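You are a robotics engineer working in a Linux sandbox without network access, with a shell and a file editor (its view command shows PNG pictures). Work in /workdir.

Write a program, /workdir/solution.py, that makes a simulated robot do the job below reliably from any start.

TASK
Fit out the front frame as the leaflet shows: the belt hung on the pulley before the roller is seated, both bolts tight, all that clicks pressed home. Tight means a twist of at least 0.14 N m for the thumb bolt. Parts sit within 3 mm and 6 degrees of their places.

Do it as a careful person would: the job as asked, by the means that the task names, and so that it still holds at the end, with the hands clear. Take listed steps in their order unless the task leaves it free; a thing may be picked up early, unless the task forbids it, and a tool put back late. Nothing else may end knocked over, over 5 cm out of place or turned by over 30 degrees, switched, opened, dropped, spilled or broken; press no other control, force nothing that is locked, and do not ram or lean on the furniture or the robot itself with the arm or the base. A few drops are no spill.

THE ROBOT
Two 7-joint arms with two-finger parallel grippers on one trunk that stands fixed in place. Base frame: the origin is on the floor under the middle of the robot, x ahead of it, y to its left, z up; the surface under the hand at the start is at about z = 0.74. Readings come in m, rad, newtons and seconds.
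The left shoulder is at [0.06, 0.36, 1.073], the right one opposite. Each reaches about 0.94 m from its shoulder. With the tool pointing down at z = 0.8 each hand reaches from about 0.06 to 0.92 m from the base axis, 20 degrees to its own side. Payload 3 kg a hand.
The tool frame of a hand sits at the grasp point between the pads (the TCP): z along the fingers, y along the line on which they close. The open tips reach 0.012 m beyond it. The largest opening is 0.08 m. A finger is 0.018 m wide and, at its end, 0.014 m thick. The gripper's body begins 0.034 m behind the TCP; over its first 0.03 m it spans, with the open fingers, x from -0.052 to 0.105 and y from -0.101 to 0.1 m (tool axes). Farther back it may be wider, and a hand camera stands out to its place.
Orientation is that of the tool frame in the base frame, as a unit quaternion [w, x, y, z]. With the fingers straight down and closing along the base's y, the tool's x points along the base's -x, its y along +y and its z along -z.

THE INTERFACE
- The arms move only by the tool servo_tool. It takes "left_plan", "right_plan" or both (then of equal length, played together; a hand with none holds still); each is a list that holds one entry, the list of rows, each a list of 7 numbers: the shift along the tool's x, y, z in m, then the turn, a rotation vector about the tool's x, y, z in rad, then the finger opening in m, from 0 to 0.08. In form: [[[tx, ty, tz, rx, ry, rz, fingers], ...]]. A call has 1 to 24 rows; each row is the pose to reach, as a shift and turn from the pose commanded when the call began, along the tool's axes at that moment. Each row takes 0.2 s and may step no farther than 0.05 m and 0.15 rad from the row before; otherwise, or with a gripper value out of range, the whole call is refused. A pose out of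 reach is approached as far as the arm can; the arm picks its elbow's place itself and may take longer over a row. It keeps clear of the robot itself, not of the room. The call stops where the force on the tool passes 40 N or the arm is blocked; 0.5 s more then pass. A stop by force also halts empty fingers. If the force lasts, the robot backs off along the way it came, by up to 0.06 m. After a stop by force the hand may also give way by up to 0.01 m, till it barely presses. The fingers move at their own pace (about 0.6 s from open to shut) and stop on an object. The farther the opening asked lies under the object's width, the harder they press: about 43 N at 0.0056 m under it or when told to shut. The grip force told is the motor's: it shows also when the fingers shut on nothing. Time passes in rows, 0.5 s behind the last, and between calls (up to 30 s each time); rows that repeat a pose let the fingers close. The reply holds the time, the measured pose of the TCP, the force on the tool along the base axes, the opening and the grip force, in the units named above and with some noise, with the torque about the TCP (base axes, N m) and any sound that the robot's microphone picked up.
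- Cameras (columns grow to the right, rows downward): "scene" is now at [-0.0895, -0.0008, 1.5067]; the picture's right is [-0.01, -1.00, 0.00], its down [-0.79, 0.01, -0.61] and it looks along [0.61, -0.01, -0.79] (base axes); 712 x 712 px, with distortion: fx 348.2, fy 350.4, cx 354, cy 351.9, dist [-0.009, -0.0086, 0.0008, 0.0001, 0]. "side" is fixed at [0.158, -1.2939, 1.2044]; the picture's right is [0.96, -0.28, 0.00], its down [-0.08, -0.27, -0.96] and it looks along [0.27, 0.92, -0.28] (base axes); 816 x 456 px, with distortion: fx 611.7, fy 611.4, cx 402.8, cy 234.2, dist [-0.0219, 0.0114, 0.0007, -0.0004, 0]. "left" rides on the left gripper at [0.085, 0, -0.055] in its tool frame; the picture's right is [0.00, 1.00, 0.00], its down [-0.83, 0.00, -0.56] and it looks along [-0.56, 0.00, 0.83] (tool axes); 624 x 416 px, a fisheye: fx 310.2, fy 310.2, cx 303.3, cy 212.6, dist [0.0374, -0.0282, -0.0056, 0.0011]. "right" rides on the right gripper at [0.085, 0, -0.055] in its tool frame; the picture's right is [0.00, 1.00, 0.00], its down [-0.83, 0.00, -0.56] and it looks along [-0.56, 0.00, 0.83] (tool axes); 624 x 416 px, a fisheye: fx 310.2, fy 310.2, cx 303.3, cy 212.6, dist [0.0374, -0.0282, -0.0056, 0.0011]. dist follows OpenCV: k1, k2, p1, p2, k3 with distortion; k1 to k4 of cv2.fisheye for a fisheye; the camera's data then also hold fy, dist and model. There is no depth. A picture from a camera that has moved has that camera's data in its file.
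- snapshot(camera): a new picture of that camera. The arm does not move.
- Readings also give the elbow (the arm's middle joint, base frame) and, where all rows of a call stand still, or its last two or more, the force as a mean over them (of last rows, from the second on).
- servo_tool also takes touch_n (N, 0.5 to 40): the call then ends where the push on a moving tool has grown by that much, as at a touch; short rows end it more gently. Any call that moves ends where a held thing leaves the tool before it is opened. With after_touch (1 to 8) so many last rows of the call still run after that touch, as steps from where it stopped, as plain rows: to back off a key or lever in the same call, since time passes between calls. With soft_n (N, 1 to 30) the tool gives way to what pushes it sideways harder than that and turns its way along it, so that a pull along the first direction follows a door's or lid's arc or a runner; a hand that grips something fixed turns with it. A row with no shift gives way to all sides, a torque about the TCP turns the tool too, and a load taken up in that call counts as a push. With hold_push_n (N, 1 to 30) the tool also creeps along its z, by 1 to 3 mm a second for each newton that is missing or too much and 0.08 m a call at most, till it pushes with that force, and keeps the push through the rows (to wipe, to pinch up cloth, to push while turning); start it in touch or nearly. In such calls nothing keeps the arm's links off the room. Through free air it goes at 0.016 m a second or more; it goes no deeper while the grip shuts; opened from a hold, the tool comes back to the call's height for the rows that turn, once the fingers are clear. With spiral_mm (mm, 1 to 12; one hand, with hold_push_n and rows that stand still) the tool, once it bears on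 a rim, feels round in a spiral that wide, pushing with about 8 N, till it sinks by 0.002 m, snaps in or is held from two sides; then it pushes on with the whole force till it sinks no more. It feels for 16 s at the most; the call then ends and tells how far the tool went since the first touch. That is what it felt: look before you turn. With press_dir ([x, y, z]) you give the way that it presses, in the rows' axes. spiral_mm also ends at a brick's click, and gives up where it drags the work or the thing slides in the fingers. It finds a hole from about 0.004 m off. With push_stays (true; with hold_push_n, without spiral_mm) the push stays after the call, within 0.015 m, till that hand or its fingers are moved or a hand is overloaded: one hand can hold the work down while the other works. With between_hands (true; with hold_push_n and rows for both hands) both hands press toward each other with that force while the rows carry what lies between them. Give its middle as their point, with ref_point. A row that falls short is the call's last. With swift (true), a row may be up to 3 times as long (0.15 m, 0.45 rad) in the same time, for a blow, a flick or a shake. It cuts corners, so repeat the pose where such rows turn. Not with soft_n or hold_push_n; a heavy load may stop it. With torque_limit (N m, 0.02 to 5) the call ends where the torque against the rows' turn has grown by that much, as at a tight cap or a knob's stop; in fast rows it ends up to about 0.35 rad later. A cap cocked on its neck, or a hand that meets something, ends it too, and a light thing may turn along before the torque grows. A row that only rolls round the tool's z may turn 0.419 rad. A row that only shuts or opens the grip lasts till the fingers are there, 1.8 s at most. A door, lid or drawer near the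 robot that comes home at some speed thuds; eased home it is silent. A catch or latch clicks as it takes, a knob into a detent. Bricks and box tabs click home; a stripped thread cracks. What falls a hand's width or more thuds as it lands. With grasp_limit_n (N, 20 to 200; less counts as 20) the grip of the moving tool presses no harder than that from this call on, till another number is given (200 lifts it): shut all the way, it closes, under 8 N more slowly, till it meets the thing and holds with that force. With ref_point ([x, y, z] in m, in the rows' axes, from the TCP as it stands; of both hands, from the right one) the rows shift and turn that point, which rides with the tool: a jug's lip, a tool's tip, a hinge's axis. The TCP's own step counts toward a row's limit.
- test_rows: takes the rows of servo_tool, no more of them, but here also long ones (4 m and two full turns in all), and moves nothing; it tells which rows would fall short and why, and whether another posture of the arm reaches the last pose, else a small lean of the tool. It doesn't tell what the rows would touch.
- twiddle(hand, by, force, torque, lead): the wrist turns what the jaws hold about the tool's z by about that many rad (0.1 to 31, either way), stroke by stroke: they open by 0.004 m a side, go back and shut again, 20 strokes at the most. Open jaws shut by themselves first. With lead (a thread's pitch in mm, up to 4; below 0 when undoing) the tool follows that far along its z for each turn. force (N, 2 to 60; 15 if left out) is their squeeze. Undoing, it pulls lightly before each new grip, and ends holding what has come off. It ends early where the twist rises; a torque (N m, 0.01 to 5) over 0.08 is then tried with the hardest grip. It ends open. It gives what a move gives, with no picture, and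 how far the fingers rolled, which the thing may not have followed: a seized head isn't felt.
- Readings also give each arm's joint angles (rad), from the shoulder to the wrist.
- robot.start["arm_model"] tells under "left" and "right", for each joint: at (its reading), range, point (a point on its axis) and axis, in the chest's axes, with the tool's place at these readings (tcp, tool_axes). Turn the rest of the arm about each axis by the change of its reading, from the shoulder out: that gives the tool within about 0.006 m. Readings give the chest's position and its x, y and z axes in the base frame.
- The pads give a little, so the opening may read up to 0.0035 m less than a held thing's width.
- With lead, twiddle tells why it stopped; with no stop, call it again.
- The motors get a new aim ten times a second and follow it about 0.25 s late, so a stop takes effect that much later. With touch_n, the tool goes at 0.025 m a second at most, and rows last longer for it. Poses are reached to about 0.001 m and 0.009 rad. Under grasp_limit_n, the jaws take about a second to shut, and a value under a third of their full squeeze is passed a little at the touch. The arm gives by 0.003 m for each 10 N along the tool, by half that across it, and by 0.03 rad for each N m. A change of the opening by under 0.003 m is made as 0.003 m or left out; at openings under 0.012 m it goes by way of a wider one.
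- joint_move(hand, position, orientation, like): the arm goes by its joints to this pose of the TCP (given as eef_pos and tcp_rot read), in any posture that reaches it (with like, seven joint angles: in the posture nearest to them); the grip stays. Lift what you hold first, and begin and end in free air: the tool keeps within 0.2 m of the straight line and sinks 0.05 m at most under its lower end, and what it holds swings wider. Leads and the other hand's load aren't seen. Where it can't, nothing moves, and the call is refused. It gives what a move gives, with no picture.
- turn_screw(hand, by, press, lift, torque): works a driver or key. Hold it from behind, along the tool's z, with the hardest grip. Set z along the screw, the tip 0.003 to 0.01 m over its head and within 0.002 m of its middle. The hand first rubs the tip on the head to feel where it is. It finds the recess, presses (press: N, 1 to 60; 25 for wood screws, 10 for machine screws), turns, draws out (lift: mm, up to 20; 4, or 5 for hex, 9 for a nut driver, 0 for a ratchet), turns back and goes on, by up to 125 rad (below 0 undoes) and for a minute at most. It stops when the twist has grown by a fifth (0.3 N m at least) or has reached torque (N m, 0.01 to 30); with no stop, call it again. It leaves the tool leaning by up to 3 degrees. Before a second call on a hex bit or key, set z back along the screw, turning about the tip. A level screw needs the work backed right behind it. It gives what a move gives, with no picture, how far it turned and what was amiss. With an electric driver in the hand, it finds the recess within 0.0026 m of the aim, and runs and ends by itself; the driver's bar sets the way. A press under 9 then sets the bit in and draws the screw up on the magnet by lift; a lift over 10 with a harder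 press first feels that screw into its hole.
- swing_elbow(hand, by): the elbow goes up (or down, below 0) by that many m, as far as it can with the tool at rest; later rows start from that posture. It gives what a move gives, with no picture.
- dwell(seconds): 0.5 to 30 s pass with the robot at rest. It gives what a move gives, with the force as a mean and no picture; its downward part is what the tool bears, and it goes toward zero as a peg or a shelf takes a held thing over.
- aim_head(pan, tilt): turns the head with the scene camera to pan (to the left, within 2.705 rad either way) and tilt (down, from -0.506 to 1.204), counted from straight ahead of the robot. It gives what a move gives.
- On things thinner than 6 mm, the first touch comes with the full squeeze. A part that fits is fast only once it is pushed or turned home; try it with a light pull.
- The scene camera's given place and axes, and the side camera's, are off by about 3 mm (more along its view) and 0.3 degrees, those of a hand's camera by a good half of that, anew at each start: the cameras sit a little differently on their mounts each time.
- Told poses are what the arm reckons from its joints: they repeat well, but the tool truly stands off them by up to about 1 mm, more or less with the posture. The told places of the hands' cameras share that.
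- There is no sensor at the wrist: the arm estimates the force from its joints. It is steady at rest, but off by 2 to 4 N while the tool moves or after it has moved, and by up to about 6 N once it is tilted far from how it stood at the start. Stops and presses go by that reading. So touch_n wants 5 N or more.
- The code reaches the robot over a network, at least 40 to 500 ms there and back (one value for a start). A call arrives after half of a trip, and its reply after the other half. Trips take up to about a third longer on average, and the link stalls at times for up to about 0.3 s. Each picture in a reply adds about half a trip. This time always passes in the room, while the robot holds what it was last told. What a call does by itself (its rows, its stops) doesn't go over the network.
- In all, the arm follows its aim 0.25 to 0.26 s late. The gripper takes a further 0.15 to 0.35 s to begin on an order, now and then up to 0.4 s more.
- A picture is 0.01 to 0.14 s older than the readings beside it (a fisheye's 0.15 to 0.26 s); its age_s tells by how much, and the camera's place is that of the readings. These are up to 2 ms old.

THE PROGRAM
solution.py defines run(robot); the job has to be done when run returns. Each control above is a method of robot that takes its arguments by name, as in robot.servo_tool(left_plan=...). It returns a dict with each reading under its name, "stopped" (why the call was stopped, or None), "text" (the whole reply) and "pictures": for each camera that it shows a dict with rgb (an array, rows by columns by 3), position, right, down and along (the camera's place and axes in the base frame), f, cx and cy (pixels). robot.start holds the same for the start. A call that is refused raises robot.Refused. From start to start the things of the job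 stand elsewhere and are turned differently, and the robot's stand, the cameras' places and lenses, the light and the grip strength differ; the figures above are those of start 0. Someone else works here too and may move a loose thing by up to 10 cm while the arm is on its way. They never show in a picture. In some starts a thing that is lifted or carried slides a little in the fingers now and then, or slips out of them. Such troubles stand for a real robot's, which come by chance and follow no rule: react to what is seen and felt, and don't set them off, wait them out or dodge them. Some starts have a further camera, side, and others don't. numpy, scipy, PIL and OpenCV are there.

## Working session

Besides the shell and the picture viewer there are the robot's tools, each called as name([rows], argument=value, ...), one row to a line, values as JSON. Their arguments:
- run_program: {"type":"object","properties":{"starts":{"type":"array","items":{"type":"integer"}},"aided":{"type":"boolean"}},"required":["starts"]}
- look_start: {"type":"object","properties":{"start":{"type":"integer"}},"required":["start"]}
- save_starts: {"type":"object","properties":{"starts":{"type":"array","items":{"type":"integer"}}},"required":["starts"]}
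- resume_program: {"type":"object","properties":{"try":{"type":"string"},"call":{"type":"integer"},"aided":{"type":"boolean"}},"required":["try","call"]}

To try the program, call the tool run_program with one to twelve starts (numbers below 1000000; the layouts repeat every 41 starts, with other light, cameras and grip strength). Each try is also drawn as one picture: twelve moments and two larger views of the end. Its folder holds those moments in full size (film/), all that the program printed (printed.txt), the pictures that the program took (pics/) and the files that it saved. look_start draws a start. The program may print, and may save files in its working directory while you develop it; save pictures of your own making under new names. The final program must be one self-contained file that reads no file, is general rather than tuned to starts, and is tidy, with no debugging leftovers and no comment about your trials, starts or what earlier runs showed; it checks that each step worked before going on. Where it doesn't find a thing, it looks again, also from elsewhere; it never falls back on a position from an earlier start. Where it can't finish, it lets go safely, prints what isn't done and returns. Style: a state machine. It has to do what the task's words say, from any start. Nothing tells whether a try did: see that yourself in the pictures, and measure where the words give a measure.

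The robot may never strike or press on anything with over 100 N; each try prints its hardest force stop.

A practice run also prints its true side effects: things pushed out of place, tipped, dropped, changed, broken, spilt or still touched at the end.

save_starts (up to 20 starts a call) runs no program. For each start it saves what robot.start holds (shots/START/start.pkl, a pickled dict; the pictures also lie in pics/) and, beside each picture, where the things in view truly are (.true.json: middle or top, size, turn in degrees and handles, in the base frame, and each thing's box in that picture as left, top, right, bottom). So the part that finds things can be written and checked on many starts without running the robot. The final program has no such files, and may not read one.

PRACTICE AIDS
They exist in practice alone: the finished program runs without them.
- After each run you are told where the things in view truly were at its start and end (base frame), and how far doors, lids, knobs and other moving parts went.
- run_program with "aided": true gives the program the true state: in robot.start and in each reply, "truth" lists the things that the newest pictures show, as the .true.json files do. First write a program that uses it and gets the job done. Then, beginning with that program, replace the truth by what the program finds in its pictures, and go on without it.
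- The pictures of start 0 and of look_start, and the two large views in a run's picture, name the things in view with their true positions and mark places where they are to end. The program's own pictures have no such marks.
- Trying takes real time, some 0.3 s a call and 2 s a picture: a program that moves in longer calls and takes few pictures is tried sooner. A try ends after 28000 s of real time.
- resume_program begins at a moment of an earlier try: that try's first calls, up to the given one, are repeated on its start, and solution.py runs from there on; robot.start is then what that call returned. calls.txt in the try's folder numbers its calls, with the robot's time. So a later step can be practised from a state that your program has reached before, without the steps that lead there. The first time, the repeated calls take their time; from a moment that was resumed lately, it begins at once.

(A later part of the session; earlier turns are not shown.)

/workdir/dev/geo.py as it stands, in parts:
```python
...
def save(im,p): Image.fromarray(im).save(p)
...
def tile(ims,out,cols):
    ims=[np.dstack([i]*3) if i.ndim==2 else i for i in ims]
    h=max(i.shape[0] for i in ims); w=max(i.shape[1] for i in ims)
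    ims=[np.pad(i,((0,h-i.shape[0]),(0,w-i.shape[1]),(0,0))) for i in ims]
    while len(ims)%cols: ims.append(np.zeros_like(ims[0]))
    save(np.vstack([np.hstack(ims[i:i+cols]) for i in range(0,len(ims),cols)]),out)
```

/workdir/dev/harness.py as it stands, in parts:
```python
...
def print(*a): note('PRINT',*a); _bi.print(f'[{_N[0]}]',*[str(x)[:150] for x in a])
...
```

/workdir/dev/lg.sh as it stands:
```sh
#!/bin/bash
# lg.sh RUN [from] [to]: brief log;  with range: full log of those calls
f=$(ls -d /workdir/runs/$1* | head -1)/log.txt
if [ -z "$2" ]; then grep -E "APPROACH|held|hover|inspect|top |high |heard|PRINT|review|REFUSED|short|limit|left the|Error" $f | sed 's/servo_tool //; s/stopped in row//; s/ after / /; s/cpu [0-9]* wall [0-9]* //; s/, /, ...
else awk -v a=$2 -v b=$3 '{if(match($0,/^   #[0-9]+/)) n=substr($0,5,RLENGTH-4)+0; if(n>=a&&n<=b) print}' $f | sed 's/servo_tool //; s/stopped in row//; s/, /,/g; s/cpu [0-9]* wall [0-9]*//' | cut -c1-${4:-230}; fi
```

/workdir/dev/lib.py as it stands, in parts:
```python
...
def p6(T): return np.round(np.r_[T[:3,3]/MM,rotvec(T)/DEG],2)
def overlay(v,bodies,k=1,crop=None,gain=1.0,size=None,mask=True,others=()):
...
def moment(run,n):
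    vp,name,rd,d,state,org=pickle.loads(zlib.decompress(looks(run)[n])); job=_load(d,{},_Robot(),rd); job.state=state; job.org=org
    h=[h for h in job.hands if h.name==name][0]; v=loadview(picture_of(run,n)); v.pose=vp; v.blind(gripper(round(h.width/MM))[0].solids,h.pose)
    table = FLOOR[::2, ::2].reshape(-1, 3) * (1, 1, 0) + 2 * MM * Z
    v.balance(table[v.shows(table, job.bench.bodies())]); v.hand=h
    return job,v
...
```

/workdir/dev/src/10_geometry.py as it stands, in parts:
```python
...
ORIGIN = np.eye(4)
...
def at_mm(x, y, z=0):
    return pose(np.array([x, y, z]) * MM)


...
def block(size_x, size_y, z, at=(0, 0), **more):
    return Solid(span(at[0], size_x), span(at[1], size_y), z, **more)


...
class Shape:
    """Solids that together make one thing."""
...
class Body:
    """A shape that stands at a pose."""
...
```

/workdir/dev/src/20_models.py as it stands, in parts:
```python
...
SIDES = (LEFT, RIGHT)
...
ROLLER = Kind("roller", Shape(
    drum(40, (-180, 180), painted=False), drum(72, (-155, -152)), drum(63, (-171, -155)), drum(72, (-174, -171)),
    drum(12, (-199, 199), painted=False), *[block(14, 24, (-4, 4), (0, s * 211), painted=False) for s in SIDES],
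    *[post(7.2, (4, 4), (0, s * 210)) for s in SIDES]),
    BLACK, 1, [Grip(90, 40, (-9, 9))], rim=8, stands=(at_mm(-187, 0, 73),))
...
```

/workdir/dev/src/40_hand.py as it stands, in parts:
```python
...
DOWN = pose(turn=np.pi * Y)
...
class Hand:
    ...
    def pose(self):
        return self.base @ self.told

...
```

```bash
cd /workdir/dev; ./lg.sh 014 92 205 260
```

```text
   #93 right rows=21 t=251 p=[-149.1,-254.5,78.4] F=[1,0,0] w=2.2 g=35 
   #94 snapshot right  
      TRUE drive roller [-187.0,0.0,73.0] yaw -90.00 tilt 0 [0.777,0.849]
      TRUE ribbed belt [-197.0,-242.0,76.0] yaw -178.00 tilt 90 [0.755,0.876]
held 1.65 0.54 [0.5,-0.2,0.9,-0.1,0.1,-0.4] 1.66 0.54 [0.2,-0.5,0.3,-0.1,1.5,-0.5]
   #95 right rows=24 touch_n=8 t=258 p=[-146.2,-203.8,79.2] F=[1,0,0] w=2.2 g=35 
   #96 right rows=24 touch_n=8 t=264 p=[-126.7,-173.7,76.3] F=[1,0,1] w=2.1 g=35 
   #97 snapshot right  
      TRUE drive roller [-187.0,0.0,73.0] yaw -90.00 tilt 0 [0.777,0.849]
      TRUE ribbed belt [-175.0,-161.0,73.0] yaw -179.00 tilt 90 [0.752,0.874]
   #98 right rows=5 t=266 p=[-127.1,-173.9,76.2] F=[-2,2,1] w=8.7 g=1 
   #99 right rows=18 t=270 p=[-126.7,-223.4,125.1] F=[0,0,-1] w=8.3 g=0 
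== INSPECT belt after #99 try 1 
   #100 snapshot right  
      TRUE drive roller [-187.0,0.0,73.0] yaw -90.00 tilt 0 [0.777,0.849]
      TRUE ribbed belt [-187.0,-164.0,59.0] yaw -180.00 tilt 90 [0.733,0.866]
  inspect [-1.0,0.1,-0.6,-0.0,3.1,0.0] 1.78 0.75
== ADVANCE belt after #100 try 1 
== CHOOSE roller after #100 try 0 
== APPROACH roller after #100 try 1  | right cost 0.98 piece [-187.0,0.0,73.0,0.0,0.0,0.0] hold [-0.0,-0.0,3.0,0.0,-0.0,90.0] open 52.00 way 2 
   #101 right rows=15 t=274 p=[-187.6,0.2,146.5] F=[2,0,0] w=79.7 g=0 
   #102 snapshot right  
      TRUE drive roller [-187.0,0.0,73.0] yaw -90.00 tilt 0 [0.777,0.849]
      TRUE ribbed belt [-187.0,-164.0,59.0] yaw -180.00 tilt 90 [0.732,0.866]
  hover [1.5,-4.4,-0.1,-0.0,-0.0,-0.1] 1.95 0.39
== GRASP roller after #102 try 1 
   #103 right rows=21 touch_n=8 t=279 p=[-186.7,-4.0,76.6] F=[0,-1,2] w=51.7 g=0 
   #104 right rows=6 t=281 p=[-186.9,-4.5,76.3] F=[0,1,1] w=41.6 g=36 
   #105 right rows=11 t=284 p=[-186.4,-4.4,146.0] F=[0,0,-13] w=41.7 g=35 
== CARRY roller after #105 try 1 
   #106 right rows=16 t=288 p=[-60.9,1.0,97.1] F=[0,0,-12] w=41.7 g=35 
   #107 snapshot right  
      TRUE drive roller [-61.0,6.0,94.0] yaw -90.00 tilt 5 [0.779,0.888]
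      TRUE ribbed belt [-61.0,-157.0,66.0] yaw 170.00 tilt 95 [0.739,0.873]
== INSERT roller after #107 try 1 
   #108 right rows=4 t=290 p=[-61.0,0.8,91.2] F=[2,0,-10] w=41.7 g=35 
   #109 right rows=13 touch_n=8 t=292 p=[-60.3,-0.4,79.8] F=[2,1,-11] w=41.7 g=35  10 (right hand): TOUCH
  high 2.85
   #110 right rows=23 touch_n=14 t=294 p=[-60.3,0.3,79.7] F=[0,0,-10] w=41.7 g=35  8 (right hand): TOUCH
  high 2.75
== RELEASE roller after #110 try 1 
   #111 right rows=5 t=297 p=[-60.3,0.2,79.7] F=[0,-1,-1] w=45.6 g=0 
   #112 right rows=9 t=299 p=[-60.5,0.1,129.4] F=[1,0,-2] w=45.6 g=0 
== INSPECT roller after #112 try 1 
   #113 snapshot right  
      TRUE drive roller [-60.0,5.0,76.0] yaw -90.00 tilt 0 [0.778,0.853]
      TRUE ribbed belt [-60.0,-159.0,60.0] yaw 179.00 tilt 90 [0.734,0.867]
  inspect [-1.2,-1.5,-0.1,-0.0,0.0,0.3] 1.87 0.37
== ADVANCE roller after #113 try 1 
== CHOOSE thumb bolt after #113 try 0 
== APPROACH thumb bolt after #113 try 1  | right cost 0.04 piece [25.0,-405.0,2.7,0.0,0.0,0.0] hold [-0.0,0.0,42.0,0.0,-0.0,0.0] open 36.00 way 2 
   #114 right rows=18 t=304 p=[25.6,-404.2,114.4] F=[1,0,2] w=79.7 g=0 
   #115 snapshot right  
      TRUE thumb bolt [25.0,405.0,23.0] yaw -90.00 tilt 0 [0.743,0.783]
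  hover [-0.1,0.2,0.0,0.0,-0.0,0.0] 1.40 0.86
== GRASP thumb bolt after #115 try 1 
   #116 right rows=20 touch_n=8 t=309 p=[26.0,-404.8,44.6] F=[1,-1,0] w=36.3 g=0 
   #117 right rows=6 t=311 p=[26.0,-404.7,44.7] F=[0,0,1] w=23.7 g=34 
   #118 right rows=11 t=314 p=[25.3,-404.4,114.8] F=[1,1,0] w=23.7 g=35 
== CARRY thumb bolt after #118 try 1 
   #119 right rows=16 t=318 p=[-59.7,-210.3,132.2] F=[1,1,-1] w=23.7 g=35 
   #120 snapshot right  
      TRUE thumb bolt [25.0,405.0,23.0] yaw -90.00 tilt 0 [0.743,0.783]
held 1.98 0.61 [0.2,-0.1,0.0,-0.1,-0.1,-0.0] 1.98 0.61 [0.2,-0.1,0.0,-0.1,-0.1,-0.0]
== INSERT thumb bolt after #120 try 1 
   #121 right rows=4 t=320 p=[-59.9,-209.7,125.7] F=[1,0,0] w=23.7 g=35 
   #122 right rows=22 touch_n=8 t=322 p=[-59.7,-209.6,119.9] F=[1,0,2] w=23.7 g=35  7 (right hand): TOUCH
  high 27.84
   #123 right rows=8 hold_push_n=12 spiral_mm=4 t=338 p=[-54.9,-215.8,97.8] F=[0,0,2] w=23.7 g=35 the right tool went since the first touch: [0.0045,-0.0061,-0.0218] |  8 (right hand): it sank and bears again,or is held from two sides; the commanded pose is no
  high 5.74
== TIGHTEN thumb bolt after #123 try 1 
   #124 twiddle right by=31 force=20 torque=0.2 lead=1.0 t=361 p=[-60.9,-219.3,95.1] F=[2,1,2] w=0.0 g=27 fingers rolled: 3.491 | strokes: 2 | stopped: the grip shut on nothing
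clock: 360.7
left_eef_pos: [0.5802,0.4905,1.091]
left_tcp_rot: [0.0,0.002,1.0,-0.002]
left_wrist_force: [-0.3,0.3,0.6]
left_mean force: [-0.25,0.29,0.68]
left_wrist_torque: [0.01,0.04,0.24]
left_width: 0.0426
left_finger_force: 0.1
left_joint angles: [0.36,-0.058,-0.595,2.073,-0.033,1.117,-0.225]
left_elbow: [0.1231,0.386,1.392]
right_eef_pos: [0.6395,-0.2341,0.8359]
right_tcp_rot: [-0.003,-0.462,0.887,-0.009]
right_wrist_force: [2.3,0.9,2.2]
right_mean force: [2.26,0.85,2.24]
right_wrist_torque: [-0.19,0.18,-0.07]
right_width: 0.0
right_finger_force: 26.9
right_joint angles: [0.199,0.487,0.017,2.056,-0.051,0.6,-0.703]
right_elbow: [0.2758,-0.3151,1.314]
chest position: [0.0001,-0.0,1.073]
chest axes: [[1.0,0.0,0.0],[0.0,1.0,0.0],[0.0,0.0,1.0]]
head pan,tilt: [-0.042,0.869]
fingers rolled: 3.491
strokes: 2
stopped: the grip shut on nothing
== RELEASE thumb bolt after #124 try 1 
   #125 right rows=5 t=363 p=[-60.9,-219.3,95.1] F=[2,1,2] w=30.0 g=0 
   #126 right rows=9 t=365 p=[-61.3,-218.7,144.7] F=[0,0,0] w=30.0 g=0 
== INSPECT thumb bolt after #126 try 1 
   #127 snapshot right  
      TRUE thumb bolt [25.0,405.0,23.0] yaw -90.00 tilt 0 [0.743,0.783]
  inspect [-4.7,-5.1,0.0,-0.0,-0.0,0.0] 0.68 0.83
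== ADVANCE thumb bolt after #127 try 1 
== CHOOSE thumb bolt after #127 try 0 
== APPROACH thumb bolt after #127 try 1  | left cost 0.17 piece [24.8,405.1,2.7,0.0,-0.0,-0.0] hold [-0.0,0.0,42.0,0.0,-0.0,0.0] open 36.00 way 2 
   #128 right rows=16 t=369 p=[-120.6,-475.6,351.3] F=[2,2,0] w=30.0 g=0 
   #129 left rows=15 t=373 p=[24.5,404.6,114.3] F=[-1,0,1] w=79.7 g=0 
   #130 snapshot left  
      TRUE thumb bolt [25.0,405.0,23.0] yaw -90.00 tilt 0 [0.743,0.783]
  hover [-0.1,0.1,-0.0,-0.0,-0.0,0.0] 1.35 0.84
== GRASP thumb bolt after #130 try 1 
   #131 left rows=20 touch_n=8 t=379 p=[25.2,404.4,44.2] F=[-1,1,2] w=35.7 g=0 
   #132 left rows=6 t=381 p=[25.3,404.5,44.4] F=[0,1,2] w=23.9 g=34 
   #133 left rows=11 t=384 p=[24.5,404.8,114.6] F=[-1,0,-1] w=23.9 g=35 
== CARRY thumb bolt after #133 try 1 
   #134 left rows=16 t=388 p=[-60.2,209.4,131.7] F=[-1,0,1] w=23.9 g=35 
   #135 snapshot left  
      TRUE thumb bolt [-61.0,210.0,111.0] yaw -138.00 tilt 3 [0.83,0.871]
held 1.54 0.62 [-0.6,-0.2,-0.7,-0.3,-0.4,-0.0] 1.54 0.62 [-0.6,-0.2,-0.7,-0.3,-0.4,-0.0]
== INSERT thumb bolt after #135 try 1 
   #136 left rows=4 t=390 p=[-59.9,210.7,124.9] F=[1,-1,1] w=23.9 g=36 
   #137 left rows=22 touch_n=8 t=391 p=[-59.7,210.9,122.1] F=[1,0,2] w=23.7 g=35  6 (left hand): TOUCH
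  high 30.85
   #138 left rows=8 hold_push_n=12 spiral_mm=4 t=397 p=[-58.8,214.5,110.7] F=[0,0,2] w=23.7 g=35 the left tool went since the first touch: [0.0011,0.0041,-0.0114] |  8 (left hand): it sank and bears again,or is held from two sides; the commanded pose is now th
  high 19.45
== TIGHTEN thumb bolt after #138 try 1 
   #139 twiddle left by=31 force=20 torque=0.2 lead=1.0 t=462 p=[-60.4,216.6,111.0] F=[0,1,0] w=37.9 g=0 fingers rolled: 18.85 | strokes: 7
clock: 461.9
left_eef_pos: [0.6392,0.2003,0.8509]
left_tcp_rot: [-0.005,0.859,-0.511,-0.008]
left_wrist_force: [-0.5,0.6,0.5]
left_mean force: [-0.61,0.51,0.51]
left_wrist_torque: [0.1,0.0,0.04]
left_width: 0.0379
left_finger_force: 0.1
left_joint angles: [-0.424,0.628,0.724,1.986,-0.614,0.773,-3.545]
left_elbow: [0.2971,0.4072,1.2931]
right_eef_pos: [0.5802,-0.4901,1.0927]
right_tcp_rot: [0.0,0.0,1.0,0.001]
right_wrist_force: [0.9,0.6,0.1]
right_mean force: [0.9,0.58,0.16]
right_wrist_torque: [-0.11,0.08,-0.05]
right_width: 0.03
right_finger_force: 0.0
right_joint angles: [-0.026,-0.051,-0.216,2.072,-0.01,1.121,-0.237]
right_elbow: [0.124,-0.379,1.393]
chest position: [0.0001,-0.0,1.073]
chest axes: [[1.0,0.0,0.0],[0.0,1.0,0.0],[0.0,0.0,1.0]]
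head pan,tilt: [-0.042,0.869]
fingers rolled: 18.85
strokes: 7
   #140 twiddle left by=31 force=20 torque=0.2 lead=1.0 t=525 p=[-61.8,217.0,115.1] F=[0,1,1] w=37.9 g=0 fingers rolled: 15.708 | strokes: 6
clock: 524.8
left_eef_pos: [0.6378,0.2007,0.855]
left_tcp_rot: [-0.008,0.859,-0.512,0.0]
left_wrist_force: [-0.5,0.8,0.7]
left_mean force: [-0.26,1.6,0.68]
left_wrist_torque: [-0.02,0.05,-0.02]
left_width: 0.0379
left_finger_force: 0.1
left_joint angles: [-0.473,0.634,0.775,2.0,-0.663,0.77,-3.513]
left_elbow: [0.2951,0.416,1.293]
right_eef_pos: [0.5802,-0.4901,1.0927]
right_tcp_rot: [0.0,0.0,1.0,0.001]
right_wrist_force: [0.6,1.5,0.4]
right_mean force: [0.51,1.42,0.36]
right_wrist_torque: [-0.21,0.05,-0.05]
right_width: 0.03
right_finger_force: 0.0
right_joint angles: [-0.026,-0.051,-0.216,2.072,-0.01,1.121,-0.237]
right_elbow: [0.124,-0.379,1.393]
chest position: [0.0001,-0.0,1.073]
chest axes: [[1.0,0.0,0.0],[0.0,1.0,0.0],[0.0,0.0,1.0]]
head pan,tilt: [-0.042,0.869]
fingers rolled: 15.708
strokes: 6
   #141 twiddle left by=31 force=20 torque=0.2 lead=1.0 t=589 p=[-62.2,216.2,119.9] F=[0,1,0] w=37.7 g=0 fingers rolled: 15.708 | strokes: 6
clock: 588.7
left_eef_pos: [0.6374,0.1999,0.8598]
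left_tcp_rot: [-0.014,0.856,-0.517,-0.003]
left_wrist_force: [-0.3,0.9,0.3]
left_mean force: [-0.09,1.04,0.33]
left_wrist_torque: [-0.07,0.02,-0.02]
left_width: 0.0377
left_finger_force: 0.0
left_joint angles: [-0.478,0.627,0.785,2.0,-0.67,0.787,-3.513]
left_elbow: [0.293,0.4149,1.295]
right_eef_pos: [0.5802,-0.4901,1.0927]
right_tcp_rot: [0.0,0.0,1.0,0.001]
right_wrist_force: [-1.0,-0.6,0.6]
right_mean force: [-0.99,-0.59,0.62]
right_wrist_torque: [-0.15,-0.12,0.02]
right_width: 0.03
right_finger_force: 0.0
right_joint angles: [-0.026,-0.051,-0.216,2.072,-0.01,1.121,-0.237]
right_elbow: [0.124,-0.379,1.393]
chest position: [0.0001,-0.0,1.073]
chest axes: [[1.0,0.0,0.0],[0.0,1.0,0.0],[0.0,0.0,1.0]]
head pan,tilt: [-0.042,0.869]
fingers rolled: 15.708
strokes: 6
   #142 twiddle left by=31 force=20 torque=0.2 lead=1.0 t=608 p=[-61.7,217.0,125.0] F=[0,0,1] w=0.0 g=4 fingers rolled: 0.0 | strokes: 0 | stopped: the grip shut on nothing
clock: 607.6
left_eef_pos: [0.6379,0.2007,0.8649]
left_tcp_rot: [-0.001,0.514,0.858,0.016]
left_wrist_force: [-0.5,0.2,1.4]
left_mean force: [-0.92,0.18,2.34]
left_wrist_torque: [0.02,0.0,0.11]
left_width: 0.0
left_finger_force: 4.2
left_joint angles: [0.038,0.452,0.239,2.039,-0.22,0.667,-0.654]
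left_elbow: [0.2691,0.332,1.3221]
right_eef_pos: [0.5802,-0.4901,1.0927]
right_tcp_rot: [0.0,0.0,1.0,0.001]
right_wrist_force: [0.0,0.4,0.8]
right_mean force: [0.06,0.55,0.72]
right_wrist_torque: [-0.21,-0.11,-0.02]
right_width: 0.03
right_finger_force: 0.0
right_joint angles: [-0.026,-0.051,-0.216,2.072,-0.01,1.121,-0.237]
right_elbow: [0.124,-0.379,1.393]
chest position: [0.0001,-0.0,1.073]
chest axes: [[1.0,0.0,0.0],[0.0,1.0,0.0],[0.0,0.0,1.0]]
head pan,tilt: [-0.042,0.869]
fingers rolled: 0.0
strokes: 0
stopped: the grip shut on nothing
== RELEASE thumb bolt after #142 try 1 
   #143 left rows=5 t=610 p=[-61.8,217.0,124.5] F=[0,0,1] w=30.0 g=0 
   #144 left rows=9 t=612 p=[-61.9,217.5,174.6] F=[-1,1,1] w=30.0 g=0 
== INSPECT thumb bolt after #144 try 1 
   #145 snapshot left  
      TRUE thumb bolt [-61.0,218.0,90.0] yaw -83.00 tilt 14 [0.807,0.853]
  inspect [5.4,5.3,0.0,0.0,-0.0,-0.0] 0.72 0.86
== ADVANCE thumb bolt after #145 try 1 
== CHOOSE bumper after #145 try 0 
== APPROACH bumper after #145 try 1  | left cost 7.91 piece [214.3,241.8,-0.0,-0.0,-0.0,0.0] hold [6.5,0.0,17.4,0.0,30.0,0.0] open 40.00 way 2 
   #146 left rows=24 t=620 p=[207.5,243.4,86.3] F=[-2,2,0] w=79.7 g=0 
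   #147 left rows=4 t=621 p=[207.5,243.5,86.3] F=[-2,2,1] w=79.7 g=0 
   #148 snapshot left  
      TRUE corner bumper [214.0,242.0,10.0] yaw -127.00 tilt 0 [0.74,0.76]
      TRUE corner bumper [95.0,-277.0,10.0] yaw -83.00 tilt 0 [0.74,0.76]
  hover [-0.2,2.5,-0.0,0.0,0.0,-0.0] 1.74 1.00
== GRASP bumper after #148 try 1 
   #149 left rows=20 touch_n=8 t=626 p=[207.6,245.7,16.9] F=[-1,2,2] w=39.8 g=0 
   #150 left rows=6 t=628 p=[207.6,245.7,16.9] F=[-1,1,2] w=27.3 g=14 
   #151 left rows=11 t=631 p=[207.6,245.6,86.5] F=[-1,2,1] w=27.3 g=14 
== CARRY bumper after #151 try 1 
   #152 left rows=13 t=635 p=[93.2,198.4,108.6] F=[0,2,1] w=27.3 g=13 
   #153 snapshot left  
      TRUE corner bumper [100.0,196.0,102.0] yaw -112.00 tilt 0 [0.832,0.852]
      TRUE corner bumper [95.0,-277.0,10.0] yaw -83.00 tilt 0 [0.74,0.76]
held 1.41 0.71 [0.8,1.1,-0.7,0.0,0.3,0.2] 1.41 0.71 [0.8,1.1,-0.7,0.0,0.3,0.2]
== INSERT bumper after #153 try 1 
   #154 left rows=4 t=637 p=[93.1,198.7,101.2] F=[0,2,2] w=27.3 g=14 
   #155 left rows=13 touch_n=8 t=640 p=[93.6,199.0,88.5] F=[-1,2,1] w=27.3 g=14  11 (left hand): TOUCH
  high 2.12
   #156 left rows=23 touch_n=27 t=645 p=[94.1,199.4,85.1] F=[-7,7,27] w=27.4 g=15 heard: snap
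  high -1.28
== RELEASE bumper after #156 try 1 
   #157 left rows=5 t=648 p=[94.1,199.4,85.2] F=[-1,2,1] w=34.4 g=0 
   #158 left rows=9 t=650 p=[93.6,199.3,118.9] F=[0,1,1] w=34.4 g=0 
== INSPECT bumper after #158 try 1 
   #159 snapshot left  
      TRUE corner bumper [100.0,198.0,80.0] yaw -111.00 tilt 0 [0.81,0.83]
      TRUE corner bumper [95.0,-277.0,10.0] yaw -83.00 tilt 0 [0.74,0.76]
  inspect [-0.5,0.2,0.0,-0.0,-0.0,-0.0] 1.13 1.00
== ADVANCE bumper after #159 try 1 
== CHOOSE cushion after #159 try 0 
== APPROACH cushion after #159 try 1  | left cost 3.45 piece [34.4,306.5,-0.0,-0.0,0.0,-0.0] hold [1.5,0.0,17.4,0.0,30.0,0.0] open 38.00 way 2 
   #160 left rows=24 t=657 p=[63.8,259.9,126.8] F=[-2,0,0] w=79.9 g=0 
   #161 left rows=21 t=662 p=[35.3,307.2,87.0] F=[-2,-1,1] w=79.9 g=0 
   #162 snapshot left  
      TRUE deck cushion [34.0,307.0,7.0] yaw -90.00 tilt 0 [0.74,0.754]
      TRUE deck cushion [-30.0,-348.0,7.0] yaw -90.00 tilt 0 [0.74,0.754]
  hover [0.1,-0.1,0.0,0.0,-0.0,-0.0] 1.91 1.00
== GRASP cushion after #162 try 1 
   #163 left rows=20 touch_n=8 t=668 p=[35.2,307.8,17.3] F=[-1,0,2] w=37.8 g=0 
   #164 left rows=6 t=670 p=[35.2,307.9,17.3] F=[-1,-1,2] w=24.9 g=10 
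   #165 left rows=11 t=673 p=[35.0,307.9,87.5] F=[-1,-1,1] w=24.9 g=10 
== CARRY cushion after #165 try 1 
   #166 left rows=16 t=676 p=[-100.5,211.0,108.7] F=[-1,-2,2] w=25.3 g=11 
   #167 snapshot left  
      TRUE deck cushion [-101.0,210.0,99.0] yaw -120.00 tilt 1 [0.832,0.846]
      TRUE deck cushion [-30.0,-348.0,7.0] yaw -90.00 tilt 0 [0.74,0.754]
held 1.84 0.51 [0.9,-0.9,-0.7,0.1,-0.5,0.1] 1.88 0.62 [7.8,-0.8,-2.5,0.0,-15.9,0.0]
== INSERT cushion after #167 try 1 
   #168 left rows=4 t=679 p=[-100.9,211.1,102.0] F=[-2,-1,2] w=25.3 g=14 
   #169 left rows=13 touch_n=8 t=681 p=[-100.7,211.7,90.0] F=[-3,0,4] w=25.3 g=14  10 (left hand): TOUCH
  high 3.71
   #170 left rows=23 touch_n=27 t=685 p=[-100.9,211.7,88.8] F=[-5,-1,5] w=25.3 g=14  15 (left hand): TOUCH
  high 2.51
== RELEASE cushion after #170 try 1 
   #171 left rows=5 t=687 p=[-101.0,211.7,89.0] F=[-1,-1,1] w=32.3 g=0 
   #172 left rows=9 t=690 p=[-101.4,211.7,137.8] F=[-2,-2,2] w=32.3 g=0 
== INSPECT cushion after #172 try 1 
   #173 snapshot left  
      TRUE deck cushion [-102.0,210.0,78.0] yaw -121.00 tilt 0 [0.811,0.825]
      TRUE deck cushion [-30.0,-348.0,7.0] yaw -90.00 tilt 0 [0.74,0.754]
  inspect [1.1,0.1,0.1,0.0,-0.0,0.0] 1.84 1.00
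== PRESS cushion after #173 try 1 
   #174 left rows=12 t=693 p=[-101.7,210.2,108.2] F=[1,0,2] w=0.0 g=25 
   #175 left rows=12 touch_n=8 t=696 p=[-101.6,210.0,98.4] F=[0,0,2] w=0.0 g=25  9 (left hand): TOUCH
  top 2.53
   #176 left rows=23 touch_n=27 t=700 p=[-101.6,210.1,97.1] F=[-1,2,2] w=0.0 g=25 heard: snap |  15 (left hand): TOUCH
  top 1.23
   #177 left rows=4 t=701 p=[-102.3,209.7,136.4] F=[0,1,0] w=0.0 g=25 
== ADVANCE cushion after #177 try 1 
== CHOOSE bumper after #177 try 0 
== APPROACH bumper after #177 try 1  | right cost 5.68 piece [94.9,-277.0,-0.1,-0.0,-0.0,0.0] hold [-1.0,0.0,16.9,0.0,-20.0,0.0] open 40.00 way 2 
   #178 left rows=17 t=708 p=[-122.2,505.5,351.9] F=[0,1,2] w=0.0 g=25 
   #179 right rows=20 t=713 p=[95.1,-278.1,87.5] F=[0,1,0] w=79.7 g=0 
   #180 snapshot right  
      TRUE corner bumper [100.0,198.0,80.0] yaw -111.00 tilt 0 [0.81,0.83]
      TRUE corner bumper [95.0,-277.0,10.0] yaw -83.00 tilt 0 [0.74,0.76]
  hover [0.4,-0.4,-0.0,0.0,0.0,-0.0] 1.61 1.00
== GRASP bumper after #180 try 1 
   #181 right rows=20 touch_n=8 t=718 p=[94.8,-278.0,17.3] F=[1,1,0] w=39.8 g=0 
   #182 right rows=6 t=721 p=[94.9,-278.7,16.8] F=[1,0,1] w=27.4 g=14 
   #183 right rows=11 t=723 p=[95.3,-278.6,87.1] F=[2,1,-2] w=27.4 g=14 
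== CARRY bumper after #183 try 1 
   #184 right rows=11 t=726 p=[99.9,-199.1,108.1] F=[0,-2,1] w=27.4 g=14 
   #185 snapshot right  
      TRUE corner bumper [100.0,198.0,80.0] yaw -111.00 tilt 0 [0.81,0.83]
      TRUE corner bumper [100.0,-197.0,102.0] yaw -82.00 tilt 0 [0.832,0.852]
held 1.36 0.66 [-3.2,-0.2,1.9,0.0,-2.0,-0.0] 1.40 0.66 [-3.3,-0.2,2.0,0.0,-2.7,0.0]
== INSERT bumper after #185 try 1 
   #186 right rows=4 t=729 p=[99.9,-202.6,102.8] F=[1,2,1] w=27.4 g=13 
   #187 right rows=13 touch_n=8 t=731 p=[100.3,-202.6,95.7] F=[1,1,2] w=27.4 g=14  8 (right hand): TOUCH
  high 7.99
   #188 right rows=8 hold_push_n=12 spiral_mm=4 t=738 p=[99.5,-199.3,87.2] F=[0,-1,2] w=27.3 g=13 the right tool went since the first touch: [-0.0006,0.0032,-0.0085] |  8 (right hand): it sank and bears again,or is held from two sides; the commanded pose is no
  high -0.51
   #189 right rows=23 touch_n=27 t=742 p=[100.0,-199.1,83.7] F=[-3,-1,5] w=27.3 g=14 heard: snap |  20 (right hand): TOUCH
  high -4.01
== RELEASE bumper after #189 try 1 
   #190 right rows=5 t=744 p=[100.0,-199.1,83.7] F=[1,-1,1] w=34.3 g=0 
   #191 right rows=9 t=747 p=[99.4,-199.7,132.5] F=[1,1,0] w=34.3 g=0 
== INSPECT bumper after #191 try 1 
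   #192 snapshot right  
      TRUE corner bumper [100.0,198.0,80.0] yaw -111.00 tilt 0 [0.81,0.83]
      TRUE corner bumper [100.0,-198.0,80.0] yaw -79.00 tilt 0 [0.81,0.83]
  inspect [0.0,0.1,-0.1,0.0,0.0,0.0] 1.26 1.00
== ADVANCE bumper after #192 try 1 
== CHOOSE cushion after #192 try 0 
== APPROACH cushion after #192 try 1  | right cost 0.81 piece [-30.7,-348.7,-0.0,-0.0,0.0,-0.0] hold [-0.0,0.0,14.5,0.0,-0.0,0.0] open 38.00 way 2 
   #193 right rows=13 t=752 p=[-30.1,-348.5,85.1] F=[1,0,0] w=79.9 g=0 
   #194 snapshot right  
      TRUE deck cushion [-102.0,210.0,77.0] yaw -120.00 tilt 0 [0.81,0.824]
      TRUE deck cushion [-30.0,-348.0,7.0] yaw -90.00 tilt 0 [0.74,0.754]
  hover [0.1,0.0,-0.0,0.0,0.0,0.0] 1.92 1.00
== GRASP cushion after #194 try 1 
   #195 right rows=20 touch_n=8 t=757 p=[-30.5,-349.0,14.3] F=[0,1,2] w=37.9 g=0 
   #196 right rows=6 t=759 p=[-30.4,-348.9,14.5] F=[0,1,2] w=25.1 g=12 
   #197 right rows=11 t=762 p=[-30.2,-348.6,85.0] F=[0,1,-1] w=25.1 g=13 
== CARRY cushion after #197 try 1 
   #198 right rows=18 t=766 p=[-101.5,-209.8,105.6] F=[1,0,0] w=25.3 g=14 
   #199 snapshot right  
      TRUE deck cushion [-102.0,210.0,77.0] yaw -120.00 tilt 0 [0.81,0.824]
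      TRUE deck cushion [-102.0,-209.0,99.0] yaw -150.00 tilt 0 [0.832,0.846]
held 1.85 0.48 [-0.2,0.5,-0.9,0.0,1.3,-0.0] 1.86 0.48 [-0.1,0.5,-1.0,-0.0,1.7,0.0]
== INSERT cushion after #199 try 1 
   #200 right rows=4 t=768 p=[-101.6,-210.6,99.0] F=[1,0,1] w=25.5 g=15 
   #201 right rows=13 touch_n=8 t=771 p=[-101.7,-210.2,85.0] F=[2,0,2] w=25.5 g=15  11 (right hand): TOUCH
  high 1.39
   #202 right rows=23 touch_n=27 t=775 p=[-101.3,-210.0,81.3] F=[2,1,1] w=25.6 g=17 heard: snap |  15 (right hand): the force on the tool passed its limit at 40 N (the readings are from after the stop); the commanded pose is now the measured one
PRINT cushion,insert:  15 (right hand): the force on the tool passed its limit at 40 N (the readings are from after the stop); the commanded pose is now the measured one
== RECOVER cushion after #202 try 1 
   #203 right rows=6 t=777 p=[-100.6,-209.3,101.9] F=[0,1,1] w=19.5 g=5  6 (right hand): the held thing left the tool; the commanded pose is now the measured one
PRINT cushion,recover:  6 (right hand): the held thing left the tool; the commanded pose is now the measured one
== FINISH cushion after #203 try 2 
   #204 left rows=8 t=779 p=[-122.3,505.3,352.0] F=[0,0,0] w=0.0 g=24 
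   #205 right rows=17 t=783 p=[-120.8,-474.6,350.9] F=[2,2,-1] w=23.4 g=0 
PRINT Not done: ['power module','capacitor','motor pad','motor pad','cord grommet','switch','wheel','wheel','cushion']
```

View /workdir/runs/014_start18/film.png

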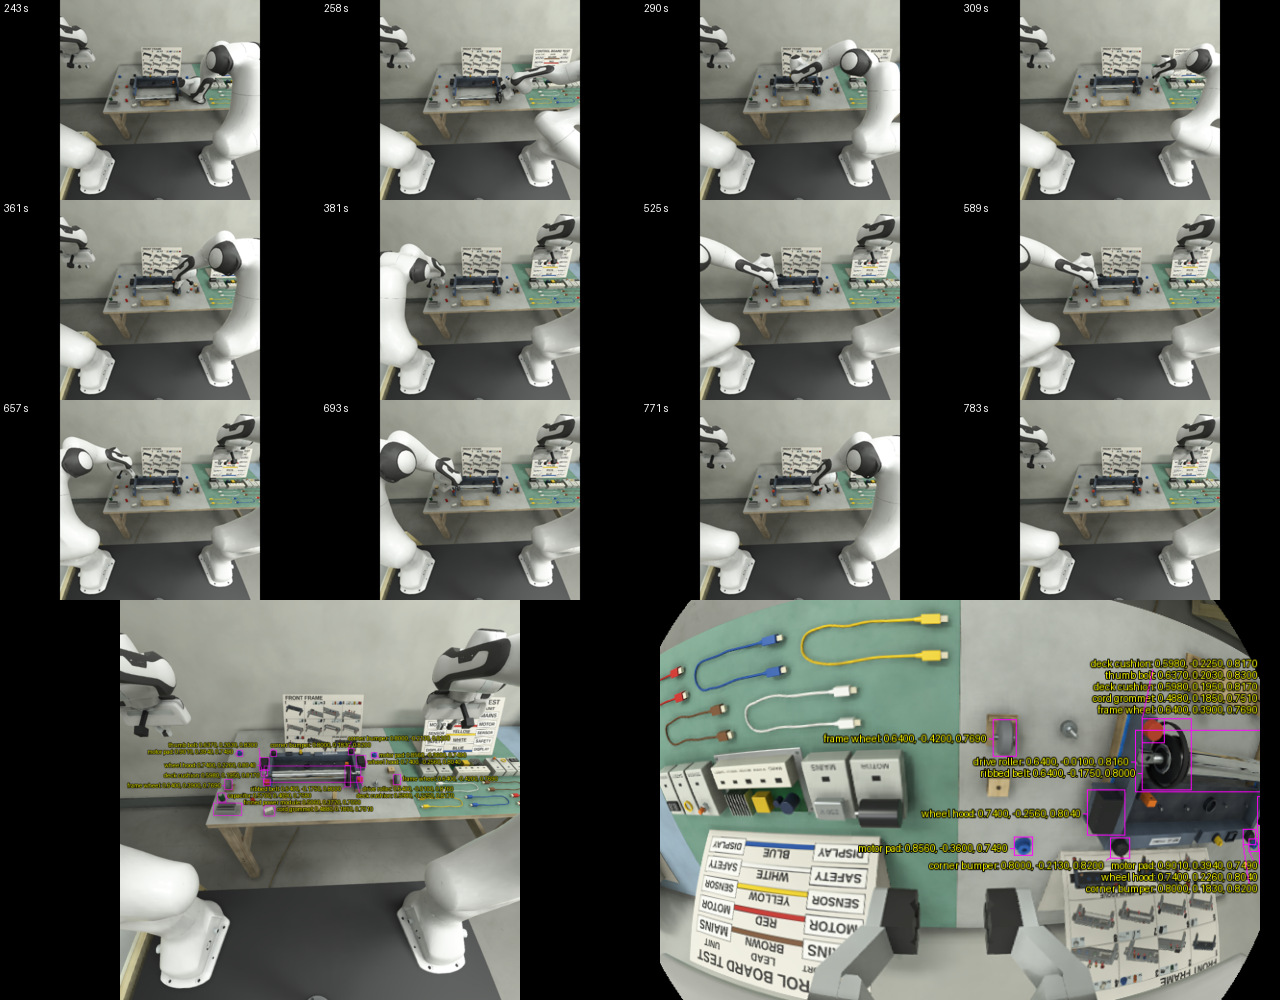

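```bash
cd /workdir/dev; cat > /tmp/a.py <<'E'
from lib import *
ims=[]
for n,c in ((127,(-.06,-.21,.075)),(145,(-.06,.21,.075)),(173,(-.06,.21,.075)),(192,(-.06,-.21,.075))):
    job,v=moment('014',n)
    ims.append(overlay(v,[],4,c,1.3,(480,420),mask=False))
for n in (102,113):
    job,v=moment('014',n); ims.append(cv2.resize(overlay(v,[Body(ROLLER.shape,at_mm(-187,0,73) if n==102 else at_mm(-60,5,76))],1,None,1.2),(480,420)))
save(tile(ims,3),'/tmp/o.png')
E
OMP_NUM_THREADS=1 PYTHONPATH=. python /tmp/a.py; grep -n "def save\|def tile" -A4 geo.py
```

```text
60:def save(im,p): Image.fromarray(im).save(p)
61-import glob
62-def pics(run,cam='*'):
63-    return sorted(glob.glob(f'/workdir/runs/{run}*/pics/*_{cam}.png'),key=lambda f:int(f.split('/')[-1].split('_')[0]))
64-def sheet(fs,out,cols=3,scale=1.0):
--
72:def tile(ims,out,cols):
73-    ims=[np.dstack([i]*3) if i.ndim==2 else i for i in ims]
74-    h=max(i.shape[0] for i in ims); w=max(i.shape[1] for i in ims)
75-    ims=[np.pad(i,((0,h-i.shape[0]),(0,w-i.shape[1]),(0,0))) for i in ims]
76-    while len(ims)%cols: ims.append(np.zeros_like(ims[0]))Traceback (most recent call last):
  File "/tmp/a.py", line 1, in <module>
    from lib import *
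  File "/workdir/dev/lib.py", line 1, in <module>
    import glob,json,time,pickle,geo,sys
  File "/workdir/dev/geo.py", line 1, in <module>
    import numpy as np, cv2, json, pickle
ModuleNotFoundError: No module named 'cv2'
```

View /tmp/o.png

```text
The path /tmp/o.png does not exist. Please provide a valid path.
```

```bash
cd /workdir/dev; echo $PYTHONPATH; sed -i 's/save(tile(ims,3),.\/tmp\/o.png.)/tile(ims,"\/tmp\/o.png",3)/' /tmp/a.py; cp /tmp/a.py a.py; OMP_NUM_THREADS=1 python a.py
```

```text
(no output)
```

View /tmp/o.png

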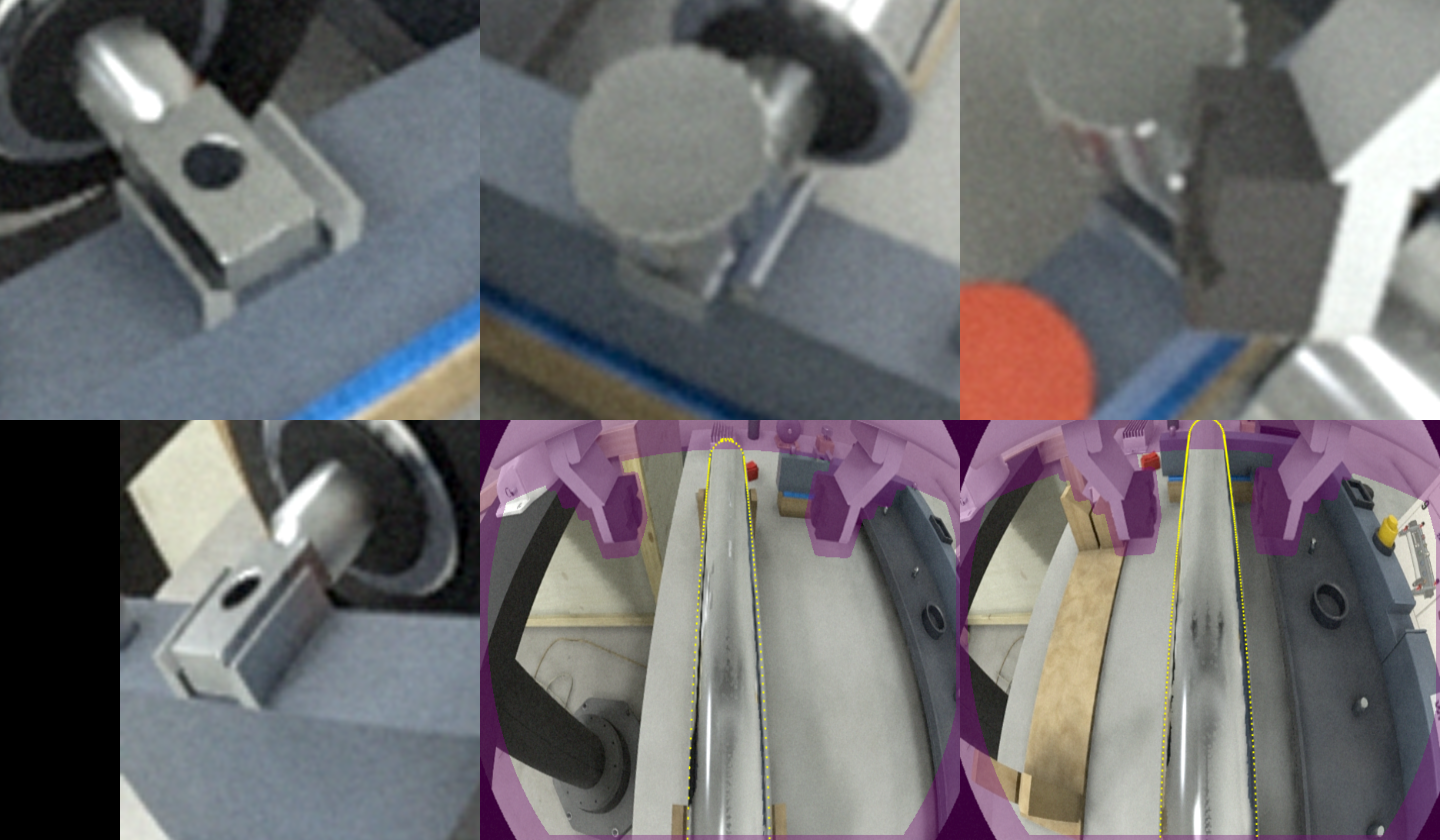

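```bash
cd /workdir/dev; cat > a.py <<'E'
from lib import *
for n in (102,107,113):
    job,v=moment('014',n); print(n,job.readings['right_wrist_force'],job.readings['right_wrist_torque'],p6(job.hands[1].pose@DOWN))
SAD=Shape(*[block(2,20,(70,79),(x,s*210)) for x in (-69,-51) for s in SIDES],*[block(20,20,(70,72),(-60,s*210)) for s in SIDES])
ims=[]
for n,c in ((127,(-.06,-.205,.075)),(192,(-.06,-.205,.075)),(199,(-.06,-.205,.075))):
    job,v=moment('014',n)
    ims.append(overlay(v,[Body(SAD,ORIGIN),Body(ROLLER.shape,at_mm(-60,4.8,76))],6,c,1.3,(520,520),mask=False))
for n in (94,97,100):
    job,v=moment('014',n)
    ims.append(overlay(v,[Body(SAD,ORIGIN),Body(ROLLER.shape,ROLLER.stands[0])],3,(-.187,-.19,.075),1.3,(520,520),mask=False))
tile(ims,'/tmp/o.png',3)
E
OMP_NUM_THREADS=1 python a.py
```

```text
102 [1.5, -0.2, -0.2] [-0.05, 0.14, -0.03] [-188.18    0.31  146.17    0.11   -0.19   89.99]
107 [0.5, 0.5, -12.0] [0.08, 0.11, 0.04] [-60.55   0.9   97.15   0.22   0.06  90.13]
113 [0.9, 0.0, -1.5] [-0.09, 0.14, -0.1] [-61.02   0.09 129.74   0.24  -0.09  89.99]
```

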